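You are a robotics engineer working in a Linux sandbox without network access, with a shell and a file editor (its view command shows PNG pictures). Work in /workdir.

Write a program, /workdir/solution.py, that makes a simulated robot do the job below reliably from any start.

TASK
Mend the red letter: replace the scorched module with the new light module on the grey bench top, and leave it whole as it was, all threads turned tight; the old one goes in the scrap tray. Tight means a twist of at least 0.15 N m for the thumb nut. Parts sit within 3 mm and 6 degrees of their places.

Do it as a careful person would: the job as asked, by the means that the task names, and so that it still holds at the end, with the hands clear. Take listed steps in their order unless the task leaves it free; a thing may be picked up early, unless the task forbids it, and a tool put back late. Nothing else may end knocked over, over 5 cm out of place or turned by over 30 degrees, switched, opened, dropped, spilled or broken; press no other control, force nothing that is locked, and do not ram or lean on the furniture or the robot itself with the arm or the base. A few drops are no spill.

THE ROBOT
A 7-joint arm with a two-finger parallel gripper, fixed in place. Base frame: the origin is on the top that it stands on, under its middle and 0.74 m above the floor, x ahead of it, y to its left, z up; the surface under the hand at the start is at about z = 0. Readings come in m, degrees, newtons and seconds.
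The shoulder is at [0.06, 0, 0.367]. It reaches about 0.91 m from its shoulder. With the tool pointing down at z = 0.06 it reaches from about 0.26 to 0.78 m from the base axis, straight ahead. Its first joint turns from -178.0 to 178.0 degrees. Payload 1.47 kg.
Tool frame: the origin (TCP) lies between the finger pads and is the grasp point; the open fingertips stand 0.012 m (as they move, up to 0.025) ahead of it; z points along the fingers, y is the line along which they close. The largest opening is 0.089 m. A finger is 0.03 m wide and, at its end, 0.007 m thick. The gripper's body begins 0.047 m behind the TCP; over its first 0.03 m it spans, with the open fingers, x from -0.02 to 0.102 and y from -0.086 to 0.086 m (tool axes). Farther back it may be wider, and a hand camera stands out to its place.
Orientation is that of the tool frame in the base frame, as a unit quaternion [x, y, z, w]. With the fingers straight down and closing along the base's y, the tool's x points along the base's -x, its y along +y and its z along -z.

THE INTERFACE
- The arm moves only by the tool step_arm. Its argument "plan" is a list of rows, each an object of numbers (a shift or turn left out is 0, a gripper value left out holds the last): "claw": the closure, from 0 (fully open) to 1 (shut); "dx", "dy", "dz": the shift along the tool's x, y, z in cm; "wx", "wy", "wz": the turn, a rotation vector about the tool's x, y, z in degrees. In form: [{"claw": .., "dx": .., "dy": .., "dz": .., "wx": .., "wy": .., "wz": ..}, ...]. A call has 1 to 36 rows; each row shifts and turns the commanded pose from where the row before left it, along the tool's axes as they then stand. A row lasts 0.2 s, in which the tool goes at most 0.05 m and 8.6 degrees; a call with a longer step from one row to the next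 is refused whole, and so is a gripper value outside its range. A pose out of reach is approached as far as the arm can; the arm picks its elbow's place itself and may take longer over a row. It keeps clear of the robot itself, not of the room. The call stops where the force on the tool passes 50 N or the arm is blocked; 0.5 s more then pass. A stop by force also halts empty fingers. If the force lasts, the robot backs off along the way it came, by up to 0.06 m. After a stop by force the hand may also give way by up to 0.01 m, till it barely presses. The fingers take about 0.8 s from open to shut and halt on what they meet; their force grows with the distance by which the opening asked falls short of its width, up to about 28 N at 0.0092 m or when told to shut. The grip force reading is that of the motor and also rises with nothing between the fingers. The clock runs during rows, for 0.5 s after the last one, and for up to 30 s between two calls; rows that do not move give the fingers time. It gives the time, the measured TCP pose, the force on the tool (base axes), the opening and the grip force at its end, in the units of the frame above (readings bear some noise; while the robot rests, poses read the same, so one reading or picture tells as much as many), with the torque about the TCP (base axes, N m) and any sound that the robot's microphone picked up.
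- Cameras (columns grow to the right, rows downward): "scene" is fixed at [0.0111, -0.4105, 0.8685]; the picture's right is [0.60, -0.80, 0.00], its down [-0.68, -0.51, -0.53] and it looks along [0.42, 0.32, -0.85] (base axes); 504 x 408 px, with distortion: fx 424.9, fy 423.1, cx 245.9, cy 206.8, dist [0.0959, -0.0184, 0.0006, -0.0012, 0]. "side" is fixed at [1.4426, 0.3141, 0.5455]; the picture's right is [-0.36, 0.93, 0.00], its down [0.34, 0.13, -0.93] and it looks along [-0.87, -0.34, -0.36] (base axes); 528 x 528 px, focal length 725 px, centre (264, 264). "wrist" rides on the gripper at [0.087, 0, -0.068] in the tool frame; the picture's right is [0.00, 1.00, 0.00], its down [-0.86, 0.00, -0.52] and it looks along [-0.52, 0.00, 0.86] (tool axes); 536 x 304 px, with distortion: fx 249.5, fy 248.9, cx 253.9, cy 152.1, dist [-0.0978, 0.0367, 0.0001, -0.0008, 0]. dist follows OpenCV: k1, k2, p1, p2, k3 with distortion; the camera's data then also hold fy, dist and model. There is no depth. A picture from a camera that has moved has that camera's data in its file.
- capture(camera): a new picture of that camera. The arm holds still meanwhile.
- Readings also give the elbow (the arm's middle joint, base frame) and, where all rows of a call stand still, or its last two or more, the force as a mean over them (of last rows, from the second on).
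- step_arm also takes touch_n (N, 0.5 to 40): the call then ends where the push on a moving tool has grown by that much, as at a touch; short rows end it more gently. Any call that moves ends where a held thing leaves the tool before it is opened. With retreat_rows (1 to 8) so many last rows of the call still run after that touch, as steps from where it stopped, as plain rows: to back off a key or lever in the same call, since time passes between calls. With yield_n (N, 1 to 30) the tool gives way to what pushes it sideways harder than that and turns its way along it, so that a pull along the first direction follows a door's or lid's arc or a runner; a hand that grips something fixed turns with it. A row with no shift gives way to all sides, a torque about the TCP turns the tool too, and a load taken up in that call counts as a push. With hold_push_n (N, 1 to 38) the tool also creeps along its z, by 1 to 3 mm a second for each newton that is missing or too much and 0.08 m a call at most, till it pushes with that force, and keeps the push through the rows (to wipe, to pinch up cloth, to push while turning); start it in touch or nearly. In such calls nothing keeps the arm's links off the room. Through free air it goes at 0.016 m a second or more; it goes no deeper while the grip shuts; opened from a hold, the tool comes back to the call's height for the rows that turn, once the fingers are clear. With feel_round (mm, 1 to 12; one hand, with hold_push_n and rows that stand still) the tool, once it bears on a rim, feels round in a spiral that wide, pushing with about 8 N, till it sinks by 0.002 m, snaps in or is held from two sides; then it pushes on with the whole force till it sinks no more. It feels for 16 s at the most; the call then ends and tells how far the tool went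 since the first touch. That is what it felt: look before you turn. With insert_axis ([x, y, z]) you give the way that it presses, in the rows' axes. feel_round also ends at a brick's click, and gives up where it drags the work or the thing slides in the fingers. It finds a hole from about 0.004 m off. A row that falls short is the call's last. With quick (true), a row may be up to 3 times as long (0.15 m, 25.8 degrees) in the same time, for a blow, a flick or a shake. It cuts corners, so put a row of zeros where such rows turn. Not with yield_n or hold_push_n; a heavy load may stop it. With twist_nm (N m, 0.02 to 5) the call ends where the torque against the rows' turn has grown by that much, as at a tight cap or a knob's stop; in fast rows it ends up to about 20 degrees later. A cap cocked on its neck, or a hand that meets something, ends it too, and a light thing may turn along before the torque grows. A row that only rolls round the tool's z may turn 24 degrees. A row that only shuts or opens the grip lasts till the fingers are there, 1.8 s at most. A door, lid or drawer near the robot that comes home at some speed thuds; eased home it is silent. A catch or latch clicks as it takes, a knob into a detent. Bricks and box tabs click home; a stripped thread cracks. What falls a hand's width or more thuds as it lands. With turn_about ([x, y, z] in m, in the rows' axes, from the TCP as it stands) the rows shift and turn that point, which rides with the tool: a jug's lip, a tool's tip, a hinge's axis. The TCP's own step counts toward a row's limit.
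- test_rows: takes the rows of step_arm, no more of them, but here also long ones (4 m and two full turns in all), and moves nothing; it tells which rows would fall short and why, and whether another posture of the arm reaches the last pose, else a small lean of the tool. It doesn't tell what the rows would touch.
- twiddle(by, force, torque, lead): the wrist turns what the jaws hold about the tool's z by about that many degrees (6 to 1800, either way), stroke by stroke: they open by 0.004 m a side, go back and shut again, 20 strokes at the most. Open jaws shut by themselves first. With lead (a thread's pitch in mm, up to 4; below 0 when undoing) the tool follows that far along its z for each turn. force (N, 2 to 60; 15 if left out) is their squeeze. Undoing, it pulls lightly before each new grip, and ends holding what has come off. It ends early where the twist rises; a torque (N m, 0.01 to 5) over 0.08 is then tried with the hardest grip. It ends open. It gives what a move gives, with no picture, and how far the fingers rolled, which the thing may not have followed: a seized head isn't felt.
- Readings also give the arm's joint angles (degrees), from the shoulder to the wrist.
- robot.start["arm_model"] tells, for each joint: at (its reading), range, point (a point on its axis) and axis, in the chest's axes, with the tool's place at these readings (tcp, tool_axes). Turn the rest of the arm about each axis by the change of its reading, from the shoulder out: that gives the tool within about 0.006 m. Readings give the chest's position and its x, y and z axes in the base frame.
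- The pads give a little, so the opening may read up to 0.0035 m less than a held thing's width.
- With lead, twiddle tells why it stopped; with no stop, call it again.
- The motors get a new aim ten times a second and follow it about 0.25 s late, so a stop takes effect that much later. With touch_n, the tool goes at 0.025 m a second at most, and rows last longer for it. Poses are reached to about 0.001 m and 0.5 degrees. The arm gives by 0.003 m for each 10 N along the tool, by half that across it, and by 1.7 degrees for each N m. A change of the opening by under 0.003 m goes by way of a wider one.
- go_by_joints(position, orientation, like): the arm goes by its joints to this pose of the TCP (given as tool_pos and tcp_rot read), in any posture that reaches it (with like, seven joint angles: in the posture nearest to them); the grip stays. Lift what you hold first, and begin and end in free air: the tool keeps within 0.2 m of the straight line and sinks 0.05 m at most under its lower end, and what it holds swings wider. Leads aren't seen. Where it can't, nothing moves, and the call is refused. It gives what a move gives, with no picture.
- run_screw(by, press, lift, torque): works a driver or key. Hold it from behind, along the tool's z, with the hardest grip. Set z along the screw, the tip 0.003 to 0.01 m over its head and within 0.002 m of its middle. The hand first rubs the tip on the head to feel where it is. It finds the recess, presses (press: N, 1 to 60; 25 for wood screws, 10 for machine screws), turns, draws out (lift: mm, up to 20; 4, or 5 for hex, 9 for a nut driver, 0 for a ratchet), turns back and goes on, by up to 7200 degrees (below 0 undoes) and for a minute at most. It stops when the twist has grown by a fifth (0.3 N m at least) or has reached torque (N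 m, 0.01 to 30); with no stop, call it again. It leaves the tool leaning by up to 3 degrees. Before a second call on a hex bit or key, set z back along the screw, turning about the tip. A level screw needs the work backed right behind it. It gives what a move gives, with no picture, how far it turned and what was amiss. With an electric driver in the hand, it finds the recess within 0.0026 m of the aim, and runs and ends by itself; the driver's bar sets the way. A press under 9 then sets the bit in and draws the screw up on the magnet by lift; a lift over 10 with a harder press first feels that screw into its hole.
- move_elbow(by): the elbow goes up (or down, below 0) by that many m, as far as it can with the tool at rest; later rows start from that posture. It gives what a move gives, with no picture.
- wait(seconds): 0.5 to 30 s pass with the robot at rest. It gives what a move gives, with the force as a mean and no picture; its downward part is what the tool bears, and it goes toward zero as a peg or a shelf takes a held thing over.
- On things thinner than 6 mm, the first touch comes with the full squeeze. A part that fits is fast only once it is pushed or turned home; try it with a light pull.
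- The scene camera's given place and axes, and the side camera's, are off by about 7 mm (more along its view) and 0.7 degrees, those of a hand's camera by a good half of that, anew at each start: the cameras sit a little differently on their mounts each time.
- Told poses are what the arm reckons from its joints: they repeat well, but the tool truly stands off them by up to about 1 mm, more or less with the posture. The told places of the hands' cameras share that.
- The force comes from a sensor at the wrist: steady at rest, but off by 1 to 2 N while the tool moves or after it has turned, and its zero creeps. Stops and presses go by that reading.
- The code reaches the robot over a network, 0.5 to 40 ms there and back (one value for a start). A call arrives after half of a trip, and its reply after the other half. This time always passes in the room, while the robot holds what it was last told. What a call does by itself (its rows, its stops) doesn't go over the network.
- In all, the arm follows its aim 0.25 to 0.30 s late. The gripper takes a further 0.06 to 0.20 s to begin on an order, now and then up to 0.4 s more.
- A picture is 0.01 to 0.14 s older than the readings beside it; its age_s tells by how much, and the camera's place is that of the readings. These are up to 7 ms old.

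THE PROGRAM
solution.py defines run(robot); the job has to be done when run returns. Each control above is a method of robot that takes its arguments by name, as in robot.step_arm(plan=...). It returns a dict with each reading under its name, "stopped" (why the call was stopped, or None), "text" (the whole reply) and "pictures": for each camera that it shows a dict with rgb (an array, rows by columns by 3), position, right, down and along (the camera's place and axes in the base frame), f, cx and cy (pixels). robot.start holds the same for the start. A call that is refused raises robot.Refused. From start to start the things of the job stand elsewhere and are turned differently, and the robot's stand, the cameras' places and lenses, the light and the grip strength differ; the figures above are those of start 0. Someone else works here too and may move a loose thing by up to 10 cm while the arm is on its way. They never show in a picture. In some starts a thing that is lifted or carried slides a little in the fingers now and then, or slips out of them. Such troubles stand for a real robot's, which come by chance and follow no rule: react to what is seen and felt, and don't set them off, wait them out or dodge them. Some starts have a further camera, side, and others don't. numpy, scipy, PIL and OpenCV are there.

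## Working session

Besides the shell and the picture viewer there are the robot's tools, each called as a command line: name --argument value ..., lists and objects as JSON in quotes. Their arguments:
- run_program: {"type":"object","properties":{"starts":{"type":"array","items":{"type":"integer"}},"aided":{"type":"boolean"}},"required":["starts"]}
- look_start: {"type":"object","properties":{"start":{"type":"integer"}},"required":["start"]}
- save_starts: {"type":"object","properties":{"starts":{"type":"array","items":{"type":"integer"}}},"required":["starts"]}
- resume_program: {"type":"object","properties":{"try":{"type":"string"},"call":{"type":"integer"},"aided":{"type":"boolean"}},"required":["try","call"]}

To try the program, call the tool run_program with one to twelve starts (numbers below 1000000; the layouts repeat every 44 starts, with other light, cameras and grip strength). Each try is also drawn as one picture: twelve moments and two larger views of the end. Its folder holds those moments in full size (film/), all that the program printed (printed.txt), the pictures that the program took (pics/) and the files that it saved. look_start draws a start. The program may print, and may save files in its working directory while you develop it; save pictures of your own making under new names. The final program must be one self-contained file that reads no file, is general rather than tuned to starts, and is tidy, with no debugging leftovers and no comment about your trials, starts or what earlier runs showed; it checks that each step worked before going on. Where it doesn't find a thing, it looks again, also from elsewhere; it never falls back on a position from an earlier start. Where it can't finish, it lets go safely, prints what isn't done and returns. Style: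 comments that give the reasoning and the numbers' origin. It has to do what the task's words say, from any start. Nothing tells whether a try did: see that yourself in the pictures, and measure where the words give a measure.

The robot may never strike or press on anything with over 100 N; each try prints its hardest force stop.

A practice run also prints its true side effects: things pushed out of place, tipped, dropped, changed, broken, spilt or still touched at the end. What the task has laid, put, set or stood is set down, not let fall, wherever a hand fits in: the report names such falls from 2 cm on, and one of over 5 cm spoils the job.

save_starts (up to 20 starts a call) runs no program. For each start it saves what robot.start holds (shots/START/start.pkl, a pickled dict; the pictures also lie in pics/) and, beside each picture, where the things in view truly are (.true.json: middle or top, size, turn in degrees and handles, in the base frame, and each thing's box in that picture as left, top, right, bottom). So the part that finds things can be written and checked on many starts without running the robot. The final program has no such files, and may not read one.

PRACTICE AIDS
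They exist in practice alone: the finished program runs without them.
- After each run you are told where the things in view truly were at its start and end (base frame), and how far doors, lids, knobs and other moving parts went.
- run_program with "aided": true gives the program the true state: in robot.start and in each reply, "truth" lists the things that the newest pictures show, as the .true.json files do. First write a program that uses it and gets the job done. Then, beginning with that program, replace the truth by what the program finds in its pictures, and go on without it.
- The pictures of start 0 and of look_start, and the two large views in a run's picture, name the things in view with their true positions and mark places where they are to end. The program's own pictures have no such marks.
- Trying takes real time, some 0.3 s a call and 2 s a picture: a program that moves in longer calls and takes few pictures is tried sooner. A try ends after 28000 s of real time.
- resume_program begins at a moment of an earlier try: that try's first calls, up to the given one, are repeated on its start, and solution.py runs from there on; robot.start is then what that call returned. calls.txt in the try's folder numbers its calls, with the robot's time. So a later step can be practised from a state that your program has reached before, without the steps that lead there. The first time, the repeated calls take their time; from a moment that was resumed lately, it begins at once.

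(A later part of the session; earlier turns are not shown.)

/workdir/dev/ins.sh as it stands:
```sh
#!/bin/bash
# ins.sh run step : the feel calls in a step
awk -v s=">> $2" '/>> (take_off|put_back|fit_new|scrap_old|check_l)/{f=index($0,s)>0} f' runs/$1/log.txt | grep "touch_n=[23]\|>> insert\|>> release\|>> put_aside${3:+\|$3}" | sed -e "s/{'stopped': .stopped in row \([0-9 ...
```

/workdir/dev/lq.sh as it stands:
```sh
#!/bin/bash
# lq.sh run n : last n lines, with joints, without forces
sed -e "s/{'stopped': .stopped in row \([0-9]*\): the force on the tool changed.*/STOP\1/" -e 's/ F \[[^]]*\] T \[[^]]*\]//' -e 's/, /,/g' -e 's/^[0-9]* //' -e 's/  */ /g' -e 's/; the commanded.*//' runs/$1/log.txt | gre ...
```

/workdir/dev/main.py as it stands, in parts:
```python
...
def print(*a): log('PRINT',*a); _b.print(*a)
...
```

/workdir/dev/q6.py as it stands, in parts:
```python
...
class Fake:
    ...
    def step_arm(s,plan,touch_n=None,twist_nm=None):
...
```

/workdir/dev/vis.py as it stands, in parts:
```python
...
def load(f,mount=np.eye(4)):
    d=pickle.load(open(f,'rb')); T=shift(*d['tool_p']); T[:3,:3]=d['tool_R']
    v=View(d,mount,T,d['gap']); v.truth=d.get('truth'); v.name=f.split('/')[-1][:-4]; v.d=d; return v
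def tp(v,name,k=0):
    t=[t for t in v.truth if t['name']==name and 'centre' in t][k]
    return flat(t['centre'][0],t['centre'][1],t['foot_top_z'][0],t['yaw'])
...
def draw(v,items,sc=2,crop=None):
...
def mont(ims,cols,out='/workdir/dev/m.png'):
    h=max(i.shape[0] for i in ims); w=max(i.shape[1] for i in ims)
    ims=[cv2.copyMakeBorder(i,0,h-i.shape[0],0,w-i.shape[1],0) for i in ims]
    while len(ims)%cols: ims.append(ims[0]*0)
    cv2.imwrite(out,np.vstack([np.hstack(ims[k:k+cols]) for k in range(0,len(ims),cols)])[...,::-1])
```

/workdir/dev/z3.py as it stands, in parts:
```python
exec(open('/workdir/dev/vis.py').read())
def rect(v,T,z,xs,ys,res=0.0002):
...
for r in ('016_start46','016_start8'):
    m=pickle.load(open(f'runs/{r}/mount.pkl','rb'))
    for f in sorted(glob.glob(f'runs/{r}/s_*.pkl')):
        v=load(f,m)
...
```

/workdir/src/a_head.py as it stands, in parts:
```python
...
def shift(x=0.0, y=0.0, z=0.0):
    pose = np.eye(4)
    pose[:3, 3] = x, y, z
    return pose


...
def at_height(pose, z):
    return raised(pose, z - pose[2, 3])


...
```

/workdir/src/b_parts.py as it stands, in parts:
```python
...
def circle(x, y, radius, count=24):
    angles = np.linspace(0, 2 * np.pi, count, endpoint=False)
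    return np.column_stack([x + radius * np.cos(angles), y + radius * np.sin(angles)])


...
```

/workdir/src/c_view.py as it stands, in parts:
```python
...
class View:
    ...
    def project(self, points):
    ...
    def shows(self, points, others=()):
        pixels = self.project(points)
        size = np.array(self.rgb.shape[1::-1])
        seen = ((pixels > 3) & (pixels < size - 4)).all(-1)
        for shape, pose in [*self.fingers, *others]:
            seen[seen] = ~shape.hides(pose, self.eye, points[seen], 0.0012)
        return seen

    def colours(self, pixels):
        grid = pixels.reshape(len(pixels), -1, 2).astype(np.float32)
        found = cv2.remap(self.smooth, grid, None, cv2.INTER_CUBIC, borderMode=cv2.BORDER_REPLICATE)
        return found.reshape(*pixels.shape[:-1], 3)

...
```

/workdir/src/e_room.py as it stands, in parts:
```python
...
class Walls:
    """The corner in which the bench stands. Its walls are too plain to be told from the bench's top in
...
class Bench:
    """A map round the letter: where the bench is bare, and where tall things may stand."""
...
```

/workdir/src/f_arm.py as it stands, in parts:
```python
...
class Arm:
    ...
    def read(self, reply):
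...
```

View /workdir/dev/m.png

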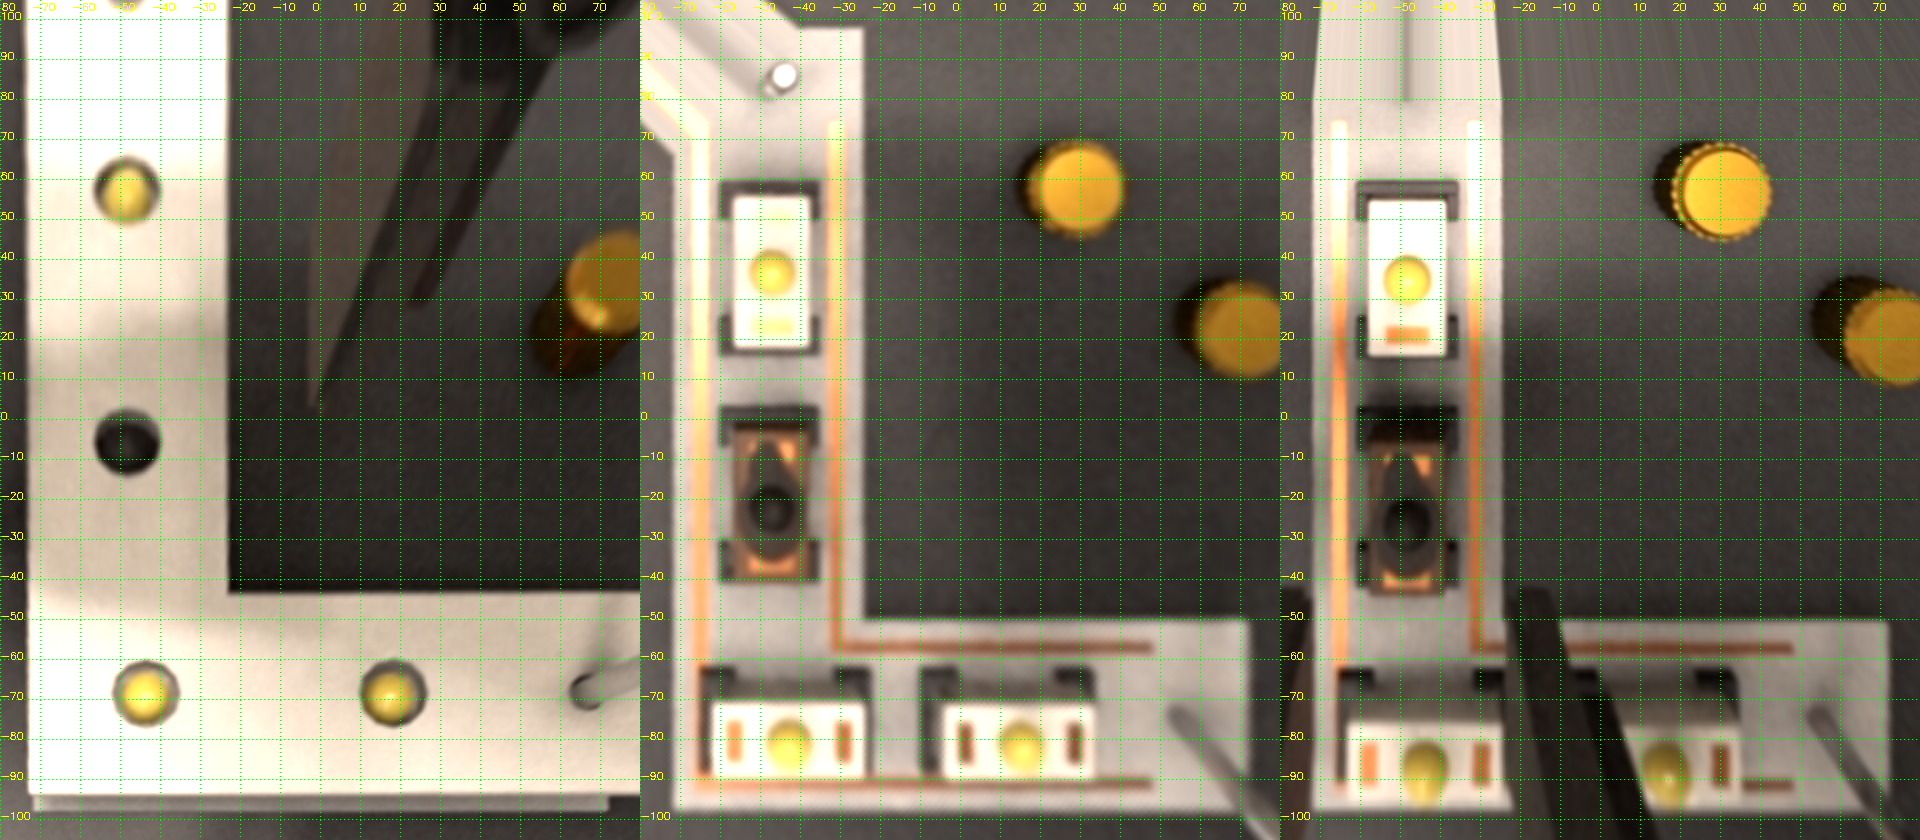

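```bash
cd /workdir; cat > solution.py <<'E'
import numpy as np
def run(robot):
    def show(n,r): print(n,r['clock'],r['tool_pos'],r['ft_force'],r['wrist_torque'],r['stopped'],{k:v for k,v in r.items() if 'push' in k or 'crept' in k})
    show('start',robot.start)
    t=np.linspace(0,1,25); p=0.2*np.sin(np.pi*t)[:,None]*np.column_stack([np.cos(6*np.pi*t),np.sin(6*np.pi*t)])
    rows=[{'dx':float(a),'dy':float(b)} for a,b in np.diff(p,axis=0)]
    r=robot.step_arm(plan=rows,hold_push_n=3); show('rub',r); print(r['text'][:900])
    show('feel',robot.step_arm(plan=[{'dz':0.2}]*12,touch_n=3))
E
sed -n 258,263p runs/016_start67/calls.txt | cut -c1-150
```

```text
258 477.2 s step_arm
259 479.7 s step_arm
260 480.6 s step_arm
261 482.4 s step_arm
262 482.4 s capture
263 483.7 s step_arm
```

resume_program --try "016_start67" --call 260

```text
start 67: the program ran to its end; ended at 488 s after 2 calls; force stops 0; side effects: letter reflector is still touched; picture: runs/017_start67/film.png
truly, at the start (base frame, m): light module middle [-0.024, -0.25, 0.008], turned 39.0 degrees; letter shell middle [0.156, -0.265, 0.03], turned -180.0 degrees; thumb nut middle [0.204, -0.347, 0.057], turned 180.0 degrees; thumb nut middle [0.102, -0.191, 0.057], turned 180.0 degrees; scrap tray top [0.368, -0.189, 0.004], turned 142.0 degrees; leaflet middle [0.18, -0.536, 0.133], turned 179.0 degrees; letter plaque middle [0.158, -0.265, 0.03], turned -180.0 degrees
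truly, at the end (base frame, m): light module middle [0.204, -0.304, 0.021], turned -89.0 degrees; light module middle [0.205, -0.248, 0.021], turned 91.0 degrees; light module middle [0.199, -0.193, 0.021], turned -179.0 degrees; light module middle [0.144, -0.193, 0.021], turned -179.0 degrees; reflector plate middle [0.156, -0.267, 0.026], turned -179.0 degrees; letter shell middle [-0.183, -0.345, 0.02], turned -179.0 degrees; thumb nut middle [0.132, -0.326, 0.017], turned 97.0 degrees; thumb nut middle [0.092, -0.293, 0.017], turned 17.0 degrees; scorched module middle [0.369, -0.19, 0.012], turned -37.0 degrees; scrap tray top [0.368, -0.189, 0.004], turned 142.0 degrees; letter plaque middle [0.158, -0.267, 0.03], turned -179.0 degrees; scrap tray middle [0.368, -0.189, 0.013], turned 142.0 degrees; leaflet middle [0.18, -0.536, 0.133], turned 179.0 degrees
start 480.6 [0.2039, -0.2438, 0.0615] [-0.1, 0.3, -0.4] [-0.05, -0.03, 0.0] stopped in row 2: the force on the tool changed by as much as was asked; the commanded pose now lies on the row's line, as far along as the tool got {}
rub 486.0 [0.2033, -0.2441, 0.05] [0.1, 0.1, -0.2] [-0.02, 0.02, 0.0] None {}
clock: 486.0
tool_pos: [0.2033, -0.2441, 0.05]
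tcp_rot: [0.703, 0.711, 0.0, 0.005]
ft_force: [0.1, 0.1, -0.2]
wrist_torque: [-0.02, 0.02, 0.0]
finger_gap: 0.0435
finger_force: 28.4
joint angles: [-57.5, 14.4, 0.3, 164.9, 9.2, 0.1, -157.2]
elbow: [0.127, -0.1039, 0.6381]
joints allow a turn about the tool's z of: [360.0, -80.0]
chest position: [-0.0002, -0.0, 0.3671]
chest axes: [[1.0, 0.0, 0.0], [0.0, 1.0, 0.0], [0.0, 0.0, 1.0]]
feel 488.0 [0.2035, -0.2441, 0.0395] [-0.2, 0.3, -0.1] [-0.03, -0.03, 0.0] stopped in row 7: the force on the tool changed by as much as was asked; the commanded pose now lies on the row's line, as far along as the tool got {}
```

```bash
cd /workdir; dev/ins.sh 016_start15 put_back_plate 'held\|confirm' | sed -e 's/confirm letter .*->/L/' -e 's/ F \[.*g4/ g4/'| head -16; echo ...; dev/ins.sh 016_start15 put_back_plate 'held\|confirm\|left the' | sed -e 's/confirm letter .*->/L/' -e 's/ F \[.*g4/ g4/'| tail -22; dev/ins.sh 016_start15 put_back_shell 'held\|confirm' | sed -e 's/confirm letter .*->/L/' -e 's/ F \[.*g5/ g5/' | head -24
```

```text
   confirm reflector plate (315.5 272.6 40.0 y90.0 t0.0) -> (315.2 272.8 40.0 y90.0 t0.0) share 0.94 
   confirm reflector plate (315.2 272.8 40.0 y90.0 t0.0) -> (315.2 271.9 40.0 y90.3 t0.0) share 0.93 
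   held reflector plate moved [-0.7  0.2 -0.7] [-0.  0. -0.] share 0.94 (477.5 27.1 69.2 y-134.9 t0.1) true (477.0 27.0 68.0 y-135.0 t0.0)
   L (477.3 28.0 -0.0 y-134.9 t0.0) share 1.00 
>> insert
#233 step touch_n=2 n=21 t437 (494.1 78.3 61.6 y135.1 t0.3) g43.5/28 STOP10
#234 step touch_n=3 n=13 t438 (494.1 78.1 61.5 y135.1 t0.1) g43.5/28 STOP2
   held reflector plate moved [-0.3 -0.3 -0.3] [0.3 0.2 0. ] share 0.99 (477.3 26.7 61.8 y-134.9 t0.1) true (476.0 27.0 61.0 y-135.0 t0.0)
   L (477.0 27.4 -0.0 y-134.9 t0.0) share 1.00 
#238 step touch_n=2 n=21 t446 (492.2 79.7 45.6 y135.1 t0.3) g44.0/28 STOP19
#239 step touch_n=3 n=5 t446 (492.2 79.7 45.6 y135.1 t0.3) g44.0/28 STOP2
   held reflector plate moved [0.5 0.2 5.2] [-0.  0. -0.] share 0.89 (476.3 28.7 56.5 y-134.9 t0.1) true (476.0 29.0 55.0 y-135.0 t0.0)
   L (477.2 27.7 -0.0 y-135.0 t0.0) share 1.00 
#246 step touch_n=2 n=20 t455 (493.8 77.8 79.2 y135.1 t0.1) g44.0/28 STOP3
   held reflector plate moved [-0.2 -0.2  0.6] [-0.1 -0.   0. ] share 0.93 (477.1 27.0 61.7 y-134.9 t0.0) true (476.0 27.0 61.0 y-135.0 t0.0)
   L (477.1 27.5 -0.0 y-134.9 t0.0) share 1.00 
...
   held reflector plate moved [-0.  -0.   0.4] [-0.  -0.   0.1] share 0.95 (477.3 24.1 61.4 y-134.7 t0.0) true (477.0 25.0 61.0 y-135.0 t0.0)
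   L (477.0 27.4 -0.0 y-134.9 t0.0) share 1.00 
>> put_aside reflector plate(477.3 24.1 61.4 y-134.7 t0.0)
   held reflector plate moved [ 1.1 -0.3  0.2] [ 0.1  0.1 -0. ] share 0.96 (658.4 227.1 30.4 y75.4 t0.3) true (657.0 228.0 29.0 y75.0 t0.0)
#324 step touch_n=3 n=7 t538 (667.9 175.9 25.9 y-14.9 t0.6) g44.0/28 
#325 step touch_n=2 n=12 t539 (668.1 176.0 24.4 y-14.9 t0.5) g44.0/28 STOP4
>> release
   confirm reflector plate (657.0 227.4 0.0 y75.3 t0.0) -> (657.8 228.4 0.0 y74.8 t0.0) share 0.95 
   confirm reflector plate (657.8 228.4 0.0 y74.8 t0.0) -> (657.6 228.4 0.0 y74.8 t0.0) share 0.95 
   confirm reflector plate (657.6 228.4 0.0 y74.8 t0.0) -> (657.1 229.0 0.0 y75.0 t0.0) share 0.90 
#340 step n=22 t564 (495.2 79.2 91.5 y135.0 t0.1) F [2.89,0.22,2.29] T [0.0,0.36,-0.01] g0.0/18 {'stopped': 'stopped in row 22: the held thing left the tool; the commanded pose is now the me
   confirm reflector plate (476.9 27.5 24.0 y-135.2 t0.0) -> (476.5 27.5 24.0 y-135.2 t0.0) share 1.00 
   confirm reflector plate (476.5 27.5 24.0 y-135.2 t0.0) -> (476.6 27.5 24.0 y-135.3 t0.0) share 0.99 
   held reflector plate moved [-0.   0.1 -0.6] [ 0. -0. -0.] share 0.99 (477.3 28.6 67.3 y-134.8 t0.0) true (477.0 29.0 67.0 y-135.0 t0.0)
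   L (476.9 27.3 -0.0 y-134.9 t0.0) share 1.00 
>> insert
#367 step touch_n=2 n=20 t610 (494.7 77.1 61.4 y135.1 t0.1) g43.5/27 STOP10
#368 step touch_n=3 n=13 t611 (494.4 77.6 60.1 y135.1 t0.3) g43.5/28 STOP3
#369 step touch_n=3 n=12 t614 (494.8 77.4 39.4 y134.7 t0.1) g43.5/28 STOP12
>> release letter(476.9 27.3 -0.0 y-134.9 t0.0)
   L (477.1 27.4 -0.0 y-134.9 t0.0) share 0.87 
   confirm reflector plate (477.1 27.4 24.0 y-134.9 t0.0) -> (477.4 27.4 24.0 y-135.2 t0.0) share 0.98 
   confirm red shell (357.4 248.2 0.0 y-105.0 t0.0) -> (356.8 248.2 0.0 y-105.1 t0.0) share 0.99 
   confirm red shell (356.8 248.2 0.0 y-105.1 t0.0) -> (356.7 248.3 0.0 y-105.0 t0.0) share 0.92 
   held red shell moved [1.1 0.1 8.6] [-0.1  0.7  0.7] share 0.76 (474.8 28.8 59.9 y-136.3 t0.4) true (475.0 30.0 47.0 y-136.0 t0.0)
   L (474.6 26.0 -0.0 y-129.2 t0.0) share 0.87 
>> insert
>> put_aside red shell(474.6 25.9 32.8 y-129.0 t0.2)
   held red shell moved [0.6 0.1 0.9] [-0.4  1.6  0.2] share 0.83 (333.5 225.4 29.2 y-99.3 t1.5) true (333.0 226.0 17.0 y-99.0 t0.0)
#393 step touch_n=3 n=7 t648 (319.1 276.8 46.5 y171.7 t2.4) g57.1/28 STOP7
>> release
   confirm red shell (334.6 226.0 0.0 y-99.0 t0.0) -> (334.4 226.6 0.0 y-98.6 t0.0) share 0.97 
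   confirm red shell (334.4 226.6 0.0 y-98.6 t0.0) -> (334.3 226.3 0.0 y-98.6 t0.0) share 0.97 
   confirm red shell (334.3 226.3 0.0 y-98.6 t0.0) -> (334.3 226.8 0.0 y-98.4 t0.0) share 0.91 
   held red shell moved [ 0.   0.2 -0.5] [ 0.  -0.3  0.1] share 1.00 (496.4 4.8 67.4 y-127.4 t0.1) true (496.0 6.0 67.0 y-127.0 t0.0)
   L (495.8 4.2 -0.0 y-127.3 t0.0) share 0.75 
>> insert
#419 step touch_n=2 n=10 t690 (506.9 55.4 44.0 y142.6 t0.2) g55.9/28 STOP10
>> release letter(495.8 4.2 -0.0 y-127.3 t0.0)
   L (495.5 4.5 -0.0 y-127.2 t0.0) share 0.98 
   confirm red shell (495.5 4.5 10.0 y-127.2 t0.0) -> (496.5 3.9 10.0 y-127.4 t0.0) share 1.00 
```

```bash
cd /workdir; cat > dev/mv.py <<'E'
# when did things move: mv.py run name [thr]
import pickle,glob,sys,numpy as np
last=None
for f in sorted(glob.glob(f'/workdir/runs/{sys.argv[1]}/s_*.pkl')):
    for t in pickle.load(open(f,'rb'))['truth'] or []:
        if t['name']==sys.argv[2] and 'centre' in t:
            c=np.array(t['centre'])
            if last is None or np.abs(c-last).max()>float((sys.argv+[0.0015])[3]): print(f[-8:-4],'prev',locals().get('pf'),c,t['yaw'],t['tilt']); last=c
            pf=f[-8:-4]; break
E
python dev/mv.py 016_start44 leaflet; dev/lq.sh 016_start44 70 205 240 | cut -c1-170
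```

```text
0003 prev None [ 0.363 -0.426  0.133] 180.0 0
0235 prev 0233 [ 0.376 -0.423  0.133] 180.0 0
#205 step n=3 t402 (41.0 -186.2 54.5 y-88.1 t39.7) g52.1/0 q [-36,35,-48,148,31,55,-29] 
#206 step n=3 t404 (42.0 -186.0 54.4 y-88.3 t40.2) g52.1/0 q [-36,36,-48,148,31,56,-29] 
#207 step touch_n=4 n=9 t406 (41.1 -162.9 27.2 y-88.2 t39.9) g52.1/0 q [-39,39,-42,150,37,50,-32] 
#208 step n=1 t407 (41.4 -163.6 29.0 y-88.2 t39.8) g18.4/28 q [-39,38,-42,150,37,50,-32] 
 confirm light module (40.6 -156.5 -0.0 y47.0 t0.0) -> (40.9 -153.8 -0.0 y35.1 t0.0) share 0.69 
#210 step n=10 t410 (42.1 -188.7 58.3 y-88.2 t39.8) g18.4/28 q [-36,34,-48,148,30,56,-28] 
>> put_aside light module(41.6 -178.9 29.3 y35.1 t0.0)
>> set_down
>> bring
#211 step n=6 t412 (43.2 -227.6 104.5 y-88.2 t39.8) g18.4/28 q [-33,29,-56,142,22,65,-23] 
 plan_rows n72 cost 0.60 worst 0.00 opt 0 0.9s
#212 step n=18 t417 (39.4 -331.4 59.2 y-144.7 t40.1) g18.1/28 q [-61,46,-47,124,55,77,-5] 
 held light module moved [0. 0. 0.] [0. 0. 0.] share 0.62 (47.4 -325.6 30.2 y-21.6 t0.3) true (56.0 -319.0 30.0 y37.0 t0.0)
#214 step n=3 t418 (39.4 -331.6 59.3 y-145.0 t40.2) g18.1/28 q [-61,46,-47,124,55,77,-4] 
#215 step touch_n=3 n=7 t420 (38.2 -331.5 33.2 y-144.8 t39.7) g18.1/28 q [-62,50,-45,123,59,76,-7] 
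#216 step touch_n=2 n=12 t422 (38.0 -331.8 29.1 y-144.8 t39.7) g18.1/28 q [-63,51,-45,122,59,76,-7] STOP7
>> release
#217 step n=1 t423 (38.9 -331.4 29.2 y-144.8 t39.7) g31.9/0 q [-62,51,-45,123,59,76,-7] 
#218 step n=5 t425 (17.6 -346.1 60.2 y-144.8 t39.7) g31.9/0 q [-64,48,-48,120,54,80,-5] 
 confirm light module (46.8 -325.6 0.1 y-21.6 t0.2) -> (46.8 -325.6 0.1 y-21.6 t0.2) share 0.21 UNSEEN
>> find_loose light module(46.8 -325.6 0.1 y-21.6 t0.2)
#220 step n=5 t426 (-13.5 -367.4 104.6 y-144.8 t39.7) g31.9/0 q [-67,46,-51,114,49,86,-3] 
#221 step n=1 t428 (-13.4 -367.4 104.5 y-144.8 t39.7) g88.7/0 q [-67,46,-51,114,49,86,-3] 
>> poses_of_small light module(46.8 -325.6 0.1 y-21.6 t0.2)
>> look_round
 plan_rows n12 cost 0.30 worst 0.00 opt 0 0.5s
#222 step n=32 t435 (68.8 -305.5 200.5 y42.7 t0.3) g88.7/0 q [-47,-26,-44,159,-26,44,-112] 
 plan_rows n12 cost 0.13 worst 0.00 opt 0 0.1s
#224 step n=15 t439 (67.6 -347.6 200.2 y-47.2 t0.4) g88.7/0 q [-57,-13,-33,152,-11,40,-33] 
 plan_rows n12 cost 0.13 worst 0.00 opt 0 0.1s
#226 step n=15 t442 (24.1 -345.3 199.9 y-137.3 t0.3) g88.7/0 q [-71,-12,-26,152,-8,39,47] 
 plan_rows n12 cost 0.13 worst 0.00 opt 0 0.2s
#228 step n=15 t446 (26.4 -303.8 199.7 y132.7 t0.1) g88.7/0 q [-85,-20,-12,160,-6,40,136] 
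 blobs yellowness [ 55. -320. 13.]
>> look_round
 plan_rows n12 cost 0.04 worst 0.00 opt 0 0.1s
#230 step n=6 t448 (20.8 -283.9 105.7 y133.8 t0.4) g88.7/0 q [-83,-2,-15,166,0,16,128] 
 plan_rows n12 cost 0.13 worst 0.00 opt 0 0.2s
#232 step n=15 t452 (19.5 -354.5 104.8 y-135.7 t0.3) g88.7/0 q [-85,8,-10,152,4,20,36] 
 plan_rows n12 cost 0.13 worst 0.00 opt 0 0.1s
#234 step n=15 t455 (90.4 -356.1 105.0 y-46.2 t0.4) g88.7/0 q [-92,8,6,153,-3,19,-37] 
 plan_rows n12 cost 0.13 worst 0.00 opt 0 0.2s
#236 step n=15 t459 (90.5 -284.6 104.4 y44.3 t0.2) g88.7/0 q [-95,-1,11,166,0,15,-128] 
 fallen light module [ 55. -320. 13.] (55.0 -320.0 -0.3 y36.3 t0.1) tilt 0 share 1.00
 FOUND light module (55.0 -320.0 0.0 y36.3 t0.0) tilt 0 mid [ 55. -319.97 5.5 ]
 T light module [0.054,-0.32,0.008] 36.0 0 [0.0,0.017]
>> pick light module(55.0 -320.0 0.0 y36.3 t0.0)
>> grasp light module(55.0 -320.0 0.0 y36.3 t0.0)
#238 step n=1 t462 (90.6 -284.7 104.4 y44.3 t0.2) g31.9/0 q [-95,-1,11,166,0,15,-128] 
 plan_rows n2 cost 0.04 worst 0.00 opt 0 0.1s
#239 step n=6 t463 (54.6 -320.1 70.2 y36.5 t0.0) g31.9/0 q [-102,12,9,158,-11,10,-120] 
 confirm light module (55.0 -320.0 0.0 y36.3 t0.0) -> (54.7 -320.1 -0.0 y36.4 t0.0) share 1.00 
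```

```bash
cd /workdir; cat > dev/bm.py <<'E'
# bench map of a run: bm.py run firstcall [extra picture numbers]
exec(open('/workdir/dev/vis.py').read())
r=sys.argv[1]; m=pickle.load(open(f'runs/{r}/mount.pkl','rb'))
vs=[load(f,m) for f in sorted(glob.glob(f'runs/{r}/s_*.pkl')) if int(f[-8:-4])>=int(sys.argv[2])]
ov=[v for v in vs if abs(v.tool[2,3]-0.34)<0.005][:4]
L=[at_height(tp(v,'letter plaque')@shift(.0017),0) for v in ov[:1]][0]
b=Bench(ov,L,Walls(L))
def top(v): return np.uint8(np.clip(v.colours(v.project(b.points)),0,255)*v.shows(b.points)[...,None])
im=np.max([top(v) for v in ov],0); im[b.inside_tall>0,0]=200; im[b.elbow_room>0,1]=200
im=cv2.resize(im[::-1],None,fx=2,fy=2,interpolation=cv2.INTER_NEAREST)
for x in np.arange(-.4,1.1,.2):
  for y in np.arange(-1,1.1,.2):
    c=(int((x-b.points[0,0,0])/b.CELL*2),int((b.points[-1,0,1]-y)/b.CELL*2)); cv2.circle(im,c,2,(0,0,255),-1); cv2.putText(im,'%.1f,%.1f'%(x,y),c,0,0.3,(255,255,255))
mont([im]+[draw(v,[],1) for v in ov]+[draw(v,[],1) for v in vs if str(int(v.name[2:])) in sys.argv[3:]],3)
E
python dev/bm.py 016_start44 60 235
```

```text
(no output)
```

View /workdir/dev/m.png

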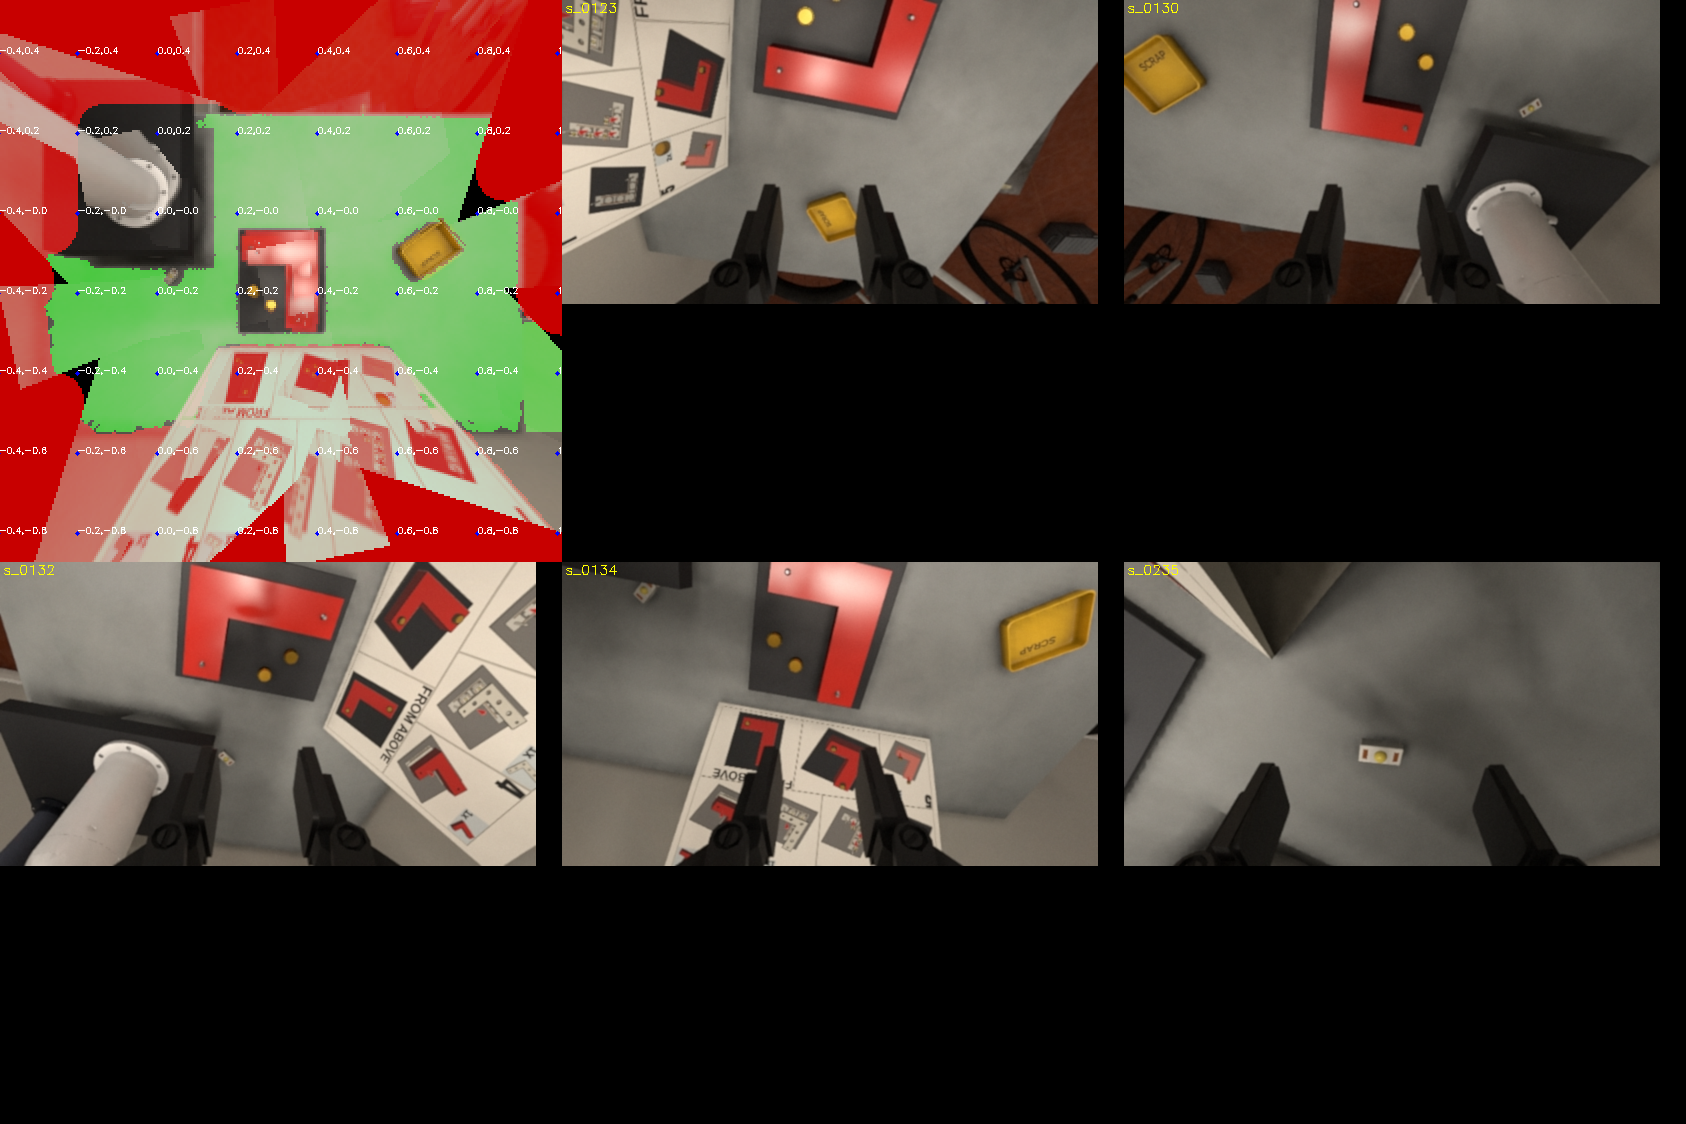

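```bash
cd /workdir; awk '/>> put_back_nut/{f=1} f' runs/016_start5/log.txt | grep "UNSEEN\|blobs\|fallen\|cap wrist" | cut -c1-200 | head -24; dev/lq.sh 016_start72 34 | cut -c1-250
```

```text
1081 #487 cap wrist
1085 #490 cap wrist
1090 #494 cap wrist
1099 #498 cap wrist
1290 #533 cap wrist
1290    confirm thumb nut (256.7 -347.8 50.0 y-179.6 t0.0) -> (256.7 -347.8 50.0 y-179.6 t0.0) share 0.44 UNSEEN
1293 #536 cap wrist
1296 #538 cap wrist
1300 #540 cap wrist
1304 #542 cap wrist
1305    blobs yellowness [ 403. -200.   84.]
1308 #544 cap wrist
1312 #546 cap wrist
1314 #548 cap wrist
1318 #550 cap wrist
1319    fallen thumb nut [ 403. -200.   84.] (402.2 -196.4 85.4 y154.3 t85.5) tilt 94 share 0.11
1322 #552 cap wrist
1325 #554 cap wrist
1329 #556 cap wrist
1332 #558 cap wrist
1332    blobs yellowness [ 503. -201.   60.]
1334 #560 cap wrist
1337 #562 cap wrist
1340 #564 cap wrist
#75 step touch_n=3 n=7 t169 (229.6 -213.4 43.1 y29.8 t0.0) g22.8/28 q [-51,16,1,166,7,-2,-86] 
#76 step touch_n=2 n=12 t171 (229.6 -213.5 38.7 y29.8 t0.0) g22.8/28 q [-51,17,1,166,7,-3,-86] STOP7
>> release letter(254.2 -113.3 0.0 y-179.9 t0.0)
#77 step n=1 t172 (229.6 -213.4 38.6 y29.8 t0.0) g36.8/0 q [-51,17,1,166,7,-3,-86] 
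#78 step n=5 t174 (229.4 -213.0 78.2 y29.8 t0.0) g36.8/0 q [-46,5,-5,168,3,7,-84] 
 confirm letter (254.2 -113.3 0.0 y-179.9 t0.0) -> (254.7 -112.8 0.0 y180.0 t0.0) share 0.95 
 confirm thumb nut (229.6 -212.8 10.0 y-90.0 t0.0) -> (228.2 -213.5 10.0 y-90.0 t0.0) share 0.78 
>> take_off_nut thumb nut(200.7 -38.8 50.0 y180.0 t0.0)
>> sight_letter
#80 step n=4 t176 (228.9 -213.7 105.4 y29.8 t0.0) g36.8/0 q [-46,-4,-7,169,-2,15,-80] 
 plan_rows n24 cost 0.55 worst 0.00 opt 1 0.2s
#81 step n=7 t178 (311.6 -144.7 170.0 y29.8 t0.0) g36.8/0 q [-34,-17,5,164,3,33,-62] 
>> transfer thumb nut(200.6 -39.5 50.0 y180.0 t0.0) letter(254.5 -113.6 -0.0 y180.0 t0.0)
>> fetch thumb nut(200.6 -39.5 50.0 y180.0 t0.0)
>> unscrew thumb nut(200.6 -39.5 50.0 y180.0 t0.0)
>> grasp thumb nut(200.6 -39.5 50.0 y180.0 t0.0)
 plan_rows n36 cost 32.86 worst 30.33 opt 3 0.3s
 plan_joints cost 10.18 worst 3.31 opt 23 h 0.17 [ 42. 51. -80. 125. -119. -62. 77.] 1.1s
#83 step n=4 t181 (311.6 -144.7 170.0 y29.8 t0.0) g36.8/0 q [-34,-17,5,164,3,33,-62] 
#84 go_b t182 (448.2 -203.6 163.6 y23.3 t22.4) g36.8/0 q [-17,6,-16,151,-39,2,-15] 
#85 go_b t184 (502.2 -146.4 140.7 y30.8 t27.8) g36.8/0 q [14,27,-49,138,-78,-28,30] 
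#86 go_b t186 (406.4 -97.3 170.4 y30.0 t0.2) g36.8/0 q [41,50,-80,125,-120,-61,78] 
#87 step n=16 t190 (200.2 -38.7 118.6 y30.0 t0.5) g36.8/0 q [71,34,-108,173,-118,-37,53] 
 confirm thumb nut (200.6 -39.5 50.0 y180.0 t0.0) -> (200.1 -39.9 50.0 y180.0 t0.0) share 0.84 
#89 step n=3 t191 (200.1 -40.7 113.0 y30.0 t0.2) g36.8/0 q [69,31,-107,174,-116,-34,50] 
#90 step n=3 t192 (199.8 -39.9 113.1 y30.0 t0.2) g36.8/0 q [69,32,-107,174,-116,-34,50] 
#91 step touch_n=4 n=9 t194 (199.9 -39.7 77.9 y29.5 t0.3) g36.8/0 q [51,13,-93,177,-104,-13,33] 
#92 step n=1 t196 (200.1 -40.2 77.9 y29.5 t0.4) g22.8/28 q [51,13,-93,177,-104,-13,33] 
#93 step n=3 t197 (200.1 -40.2 78.0 y59.7 t0.4) g22.8/28 q [45,10,-86,174,-114,-11,14] 
#94 step n=4 t200 (199.5 -40.1 77.4 y29.5 t0.1) g22.8/28 q [50,14,-92,177,-103,-14,32] 
#95 step n=4 t201 (199.6 -39.3 77.6 y61.8 t0.2) g22.8/28 q [44,10,-85,175,-114,-11,11] {'out of reach,approached as far as the arm can': "row 2 (row 2: the arm would meet the robot's body; short b
>> let_go
#96 step n=1 t202 (201.6 -40.4 77.7 y61.8 t0.3) g36.4/0 q [44,10,-85,174,-113,-11,11] 
#97 step n=5 t202 (201.9 -40.5 77.7 y61.6 t0.2) g36.8/0 q [43,11,-84,174,-113,-12,11] {'stopped': "stopped in row 1: the arm was blocked (hand on the robot's body)
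```

```bash
cd /workdir; cat > solution.py <<'E'
import numpy as np
def run(robot):
    def show(n,r): print(n,r['tool_pos'],r['joint angles'],r['finger_gap'],r['stopped'],[v for k,v in r.items() if 'reach' in k])
    show('open',robot.step_arm(plan=[{'claw':1-0.037/0.0887}]))
    for k in range(12):
        r=robot.test_rows(plan=[{'wz':10.0}])
        if 'fall short' in r['text'] and 'would fall short: row' in r['text']: print(k,r['text'][:300]); break
        show('roll %d'%(20-10*k),robot.step_arm(plan=[{'wz':10.0}]))
    robot.capture(camera='scene'); robot.capture(camera='side')
E
```

```text
(no output)
```

resume_program --try "016_start72" --call 92

```text
start 72: the program ran to its end; ended at 206 s after 26 calls; force stops 0; side effects: none; picture: runs/018_start72/film.png
truly, at the start (base frame, m): light module middle [0.014, -0.212, 0.008], turned -85.0 degrees; letter shell middle [0.256, -0.115, 0.03], turned 180.0 degrees; thumb nut middle [0.304, -0.197, 0.057], turned 180.0 degrees; thumb nut middle [0.202, -0.041, 0.057], turned 180.0 degrees; scrap tray top [0.629, -0.023, 0.004], turned 171.0 degrees; leaflet middle [0.226, -0.361, 0.133], turned 178.0 degrees; letter plaque middle [0.257, -0.115, 0.03], turned 180.0 degrees
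truly, at the end (base frame, m): light module middle [0.014, -0.212, 0.008], turned -85.0 degrees; letter shell middle [0.255, -0.114, 0.03], turned 180.0 degrees; thumb nut middle [0.229, -0.213, 0.017], turned 5.0 degrees; thumb nut middle [0.201, -0.04, 0.057], turned 180.0 degrees; scrap tray top [0.629, -0.023, 0.004], turned 171.0 degrees; letter plaque middle [0.256, -0.114, 0.03], turned 180.0 degrees; leaflet middle [0.226, -0.361, 0.133], turned 178.0 degrees; scrap tray middle [0.629, -0.023, 0.013], turned 171.0 degrees
open [0.1998, -0.04, 0.0777] [51.1, 12.7, -93.0, 177.0, -104.3, -13.0, 33.2] 0.0372 None []
roll 20 [0.1998, -0.04, 0.0775] [52.1, 14.9, -93.5, 177.7, -100.8, -15.0, 40.0] 0.0372 None []
roll 10 [0.1999, -0.0403, 0.0773] [52.5, 17.6, -93.0, 178.1, -98.0, -17.4, 48.4] 0.0372 None []
roll 0 [0.2001, -0.0403, 0.0773] [52.6, 19.7, -92.4, 178.3, -96.3, -19.5, 57.1] 0.0372 None []
roll -10 [0.2001, -0.0401, 0.0773] [52.6, 21.5, -91.7, 178.4, -95.3, -21.2, 67.1] 0.0372 None []
roll -20 [0.2001, -0.04, 0.0774] [52.6, 22.9, -91.1, 178.4, -94.6, -22.6, 76.8] 0.0372 None []
roll -30 [0.1997, -0.0401, 0.0782] [53.1, 24.6, -91.1, 178.2, -94.7, -24.2, 87.4] 0.0372 None []
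roll -40 [0.2002, -0.04, 0.0777] [52.7, 25.1, -90.6, 178.4, -93.5, -24.9, 96.4] 0.0372 None []
roll -50 [0.1998, -0.0394, 0.0774] [52.7, 25.9, -90.3, 178.5, -93.0, -25.6, 106.3] 0.0372 None []
roll -60 [0.1998, -0.0396, 0.0773] [52.7, 26.5, -90.0, 178.5, -92.8, -26.2, 116.0] 0.0372 None []
roll -70 [0.2, -0.0396, 0.0772] [52.6, 27.1, -89.7, 178.5, -92.5, -26.8, 126.3] 0.0372 None []
roll -80 [0.2001, -0.0395, 0.0772] [52.5, 27.6, -89.4, 178.4, -92.4, -27.3, 136.3] 0.0372 None []
11 would fall short: row 1 (row 1: the arm would meet the robot's body; short by 0.0 m and 6.0 degrees; no clear posture reaches the last pose from here; it does with the tool turned by [-11.0, 11.0, 0.0] degrees about the base axes)
```

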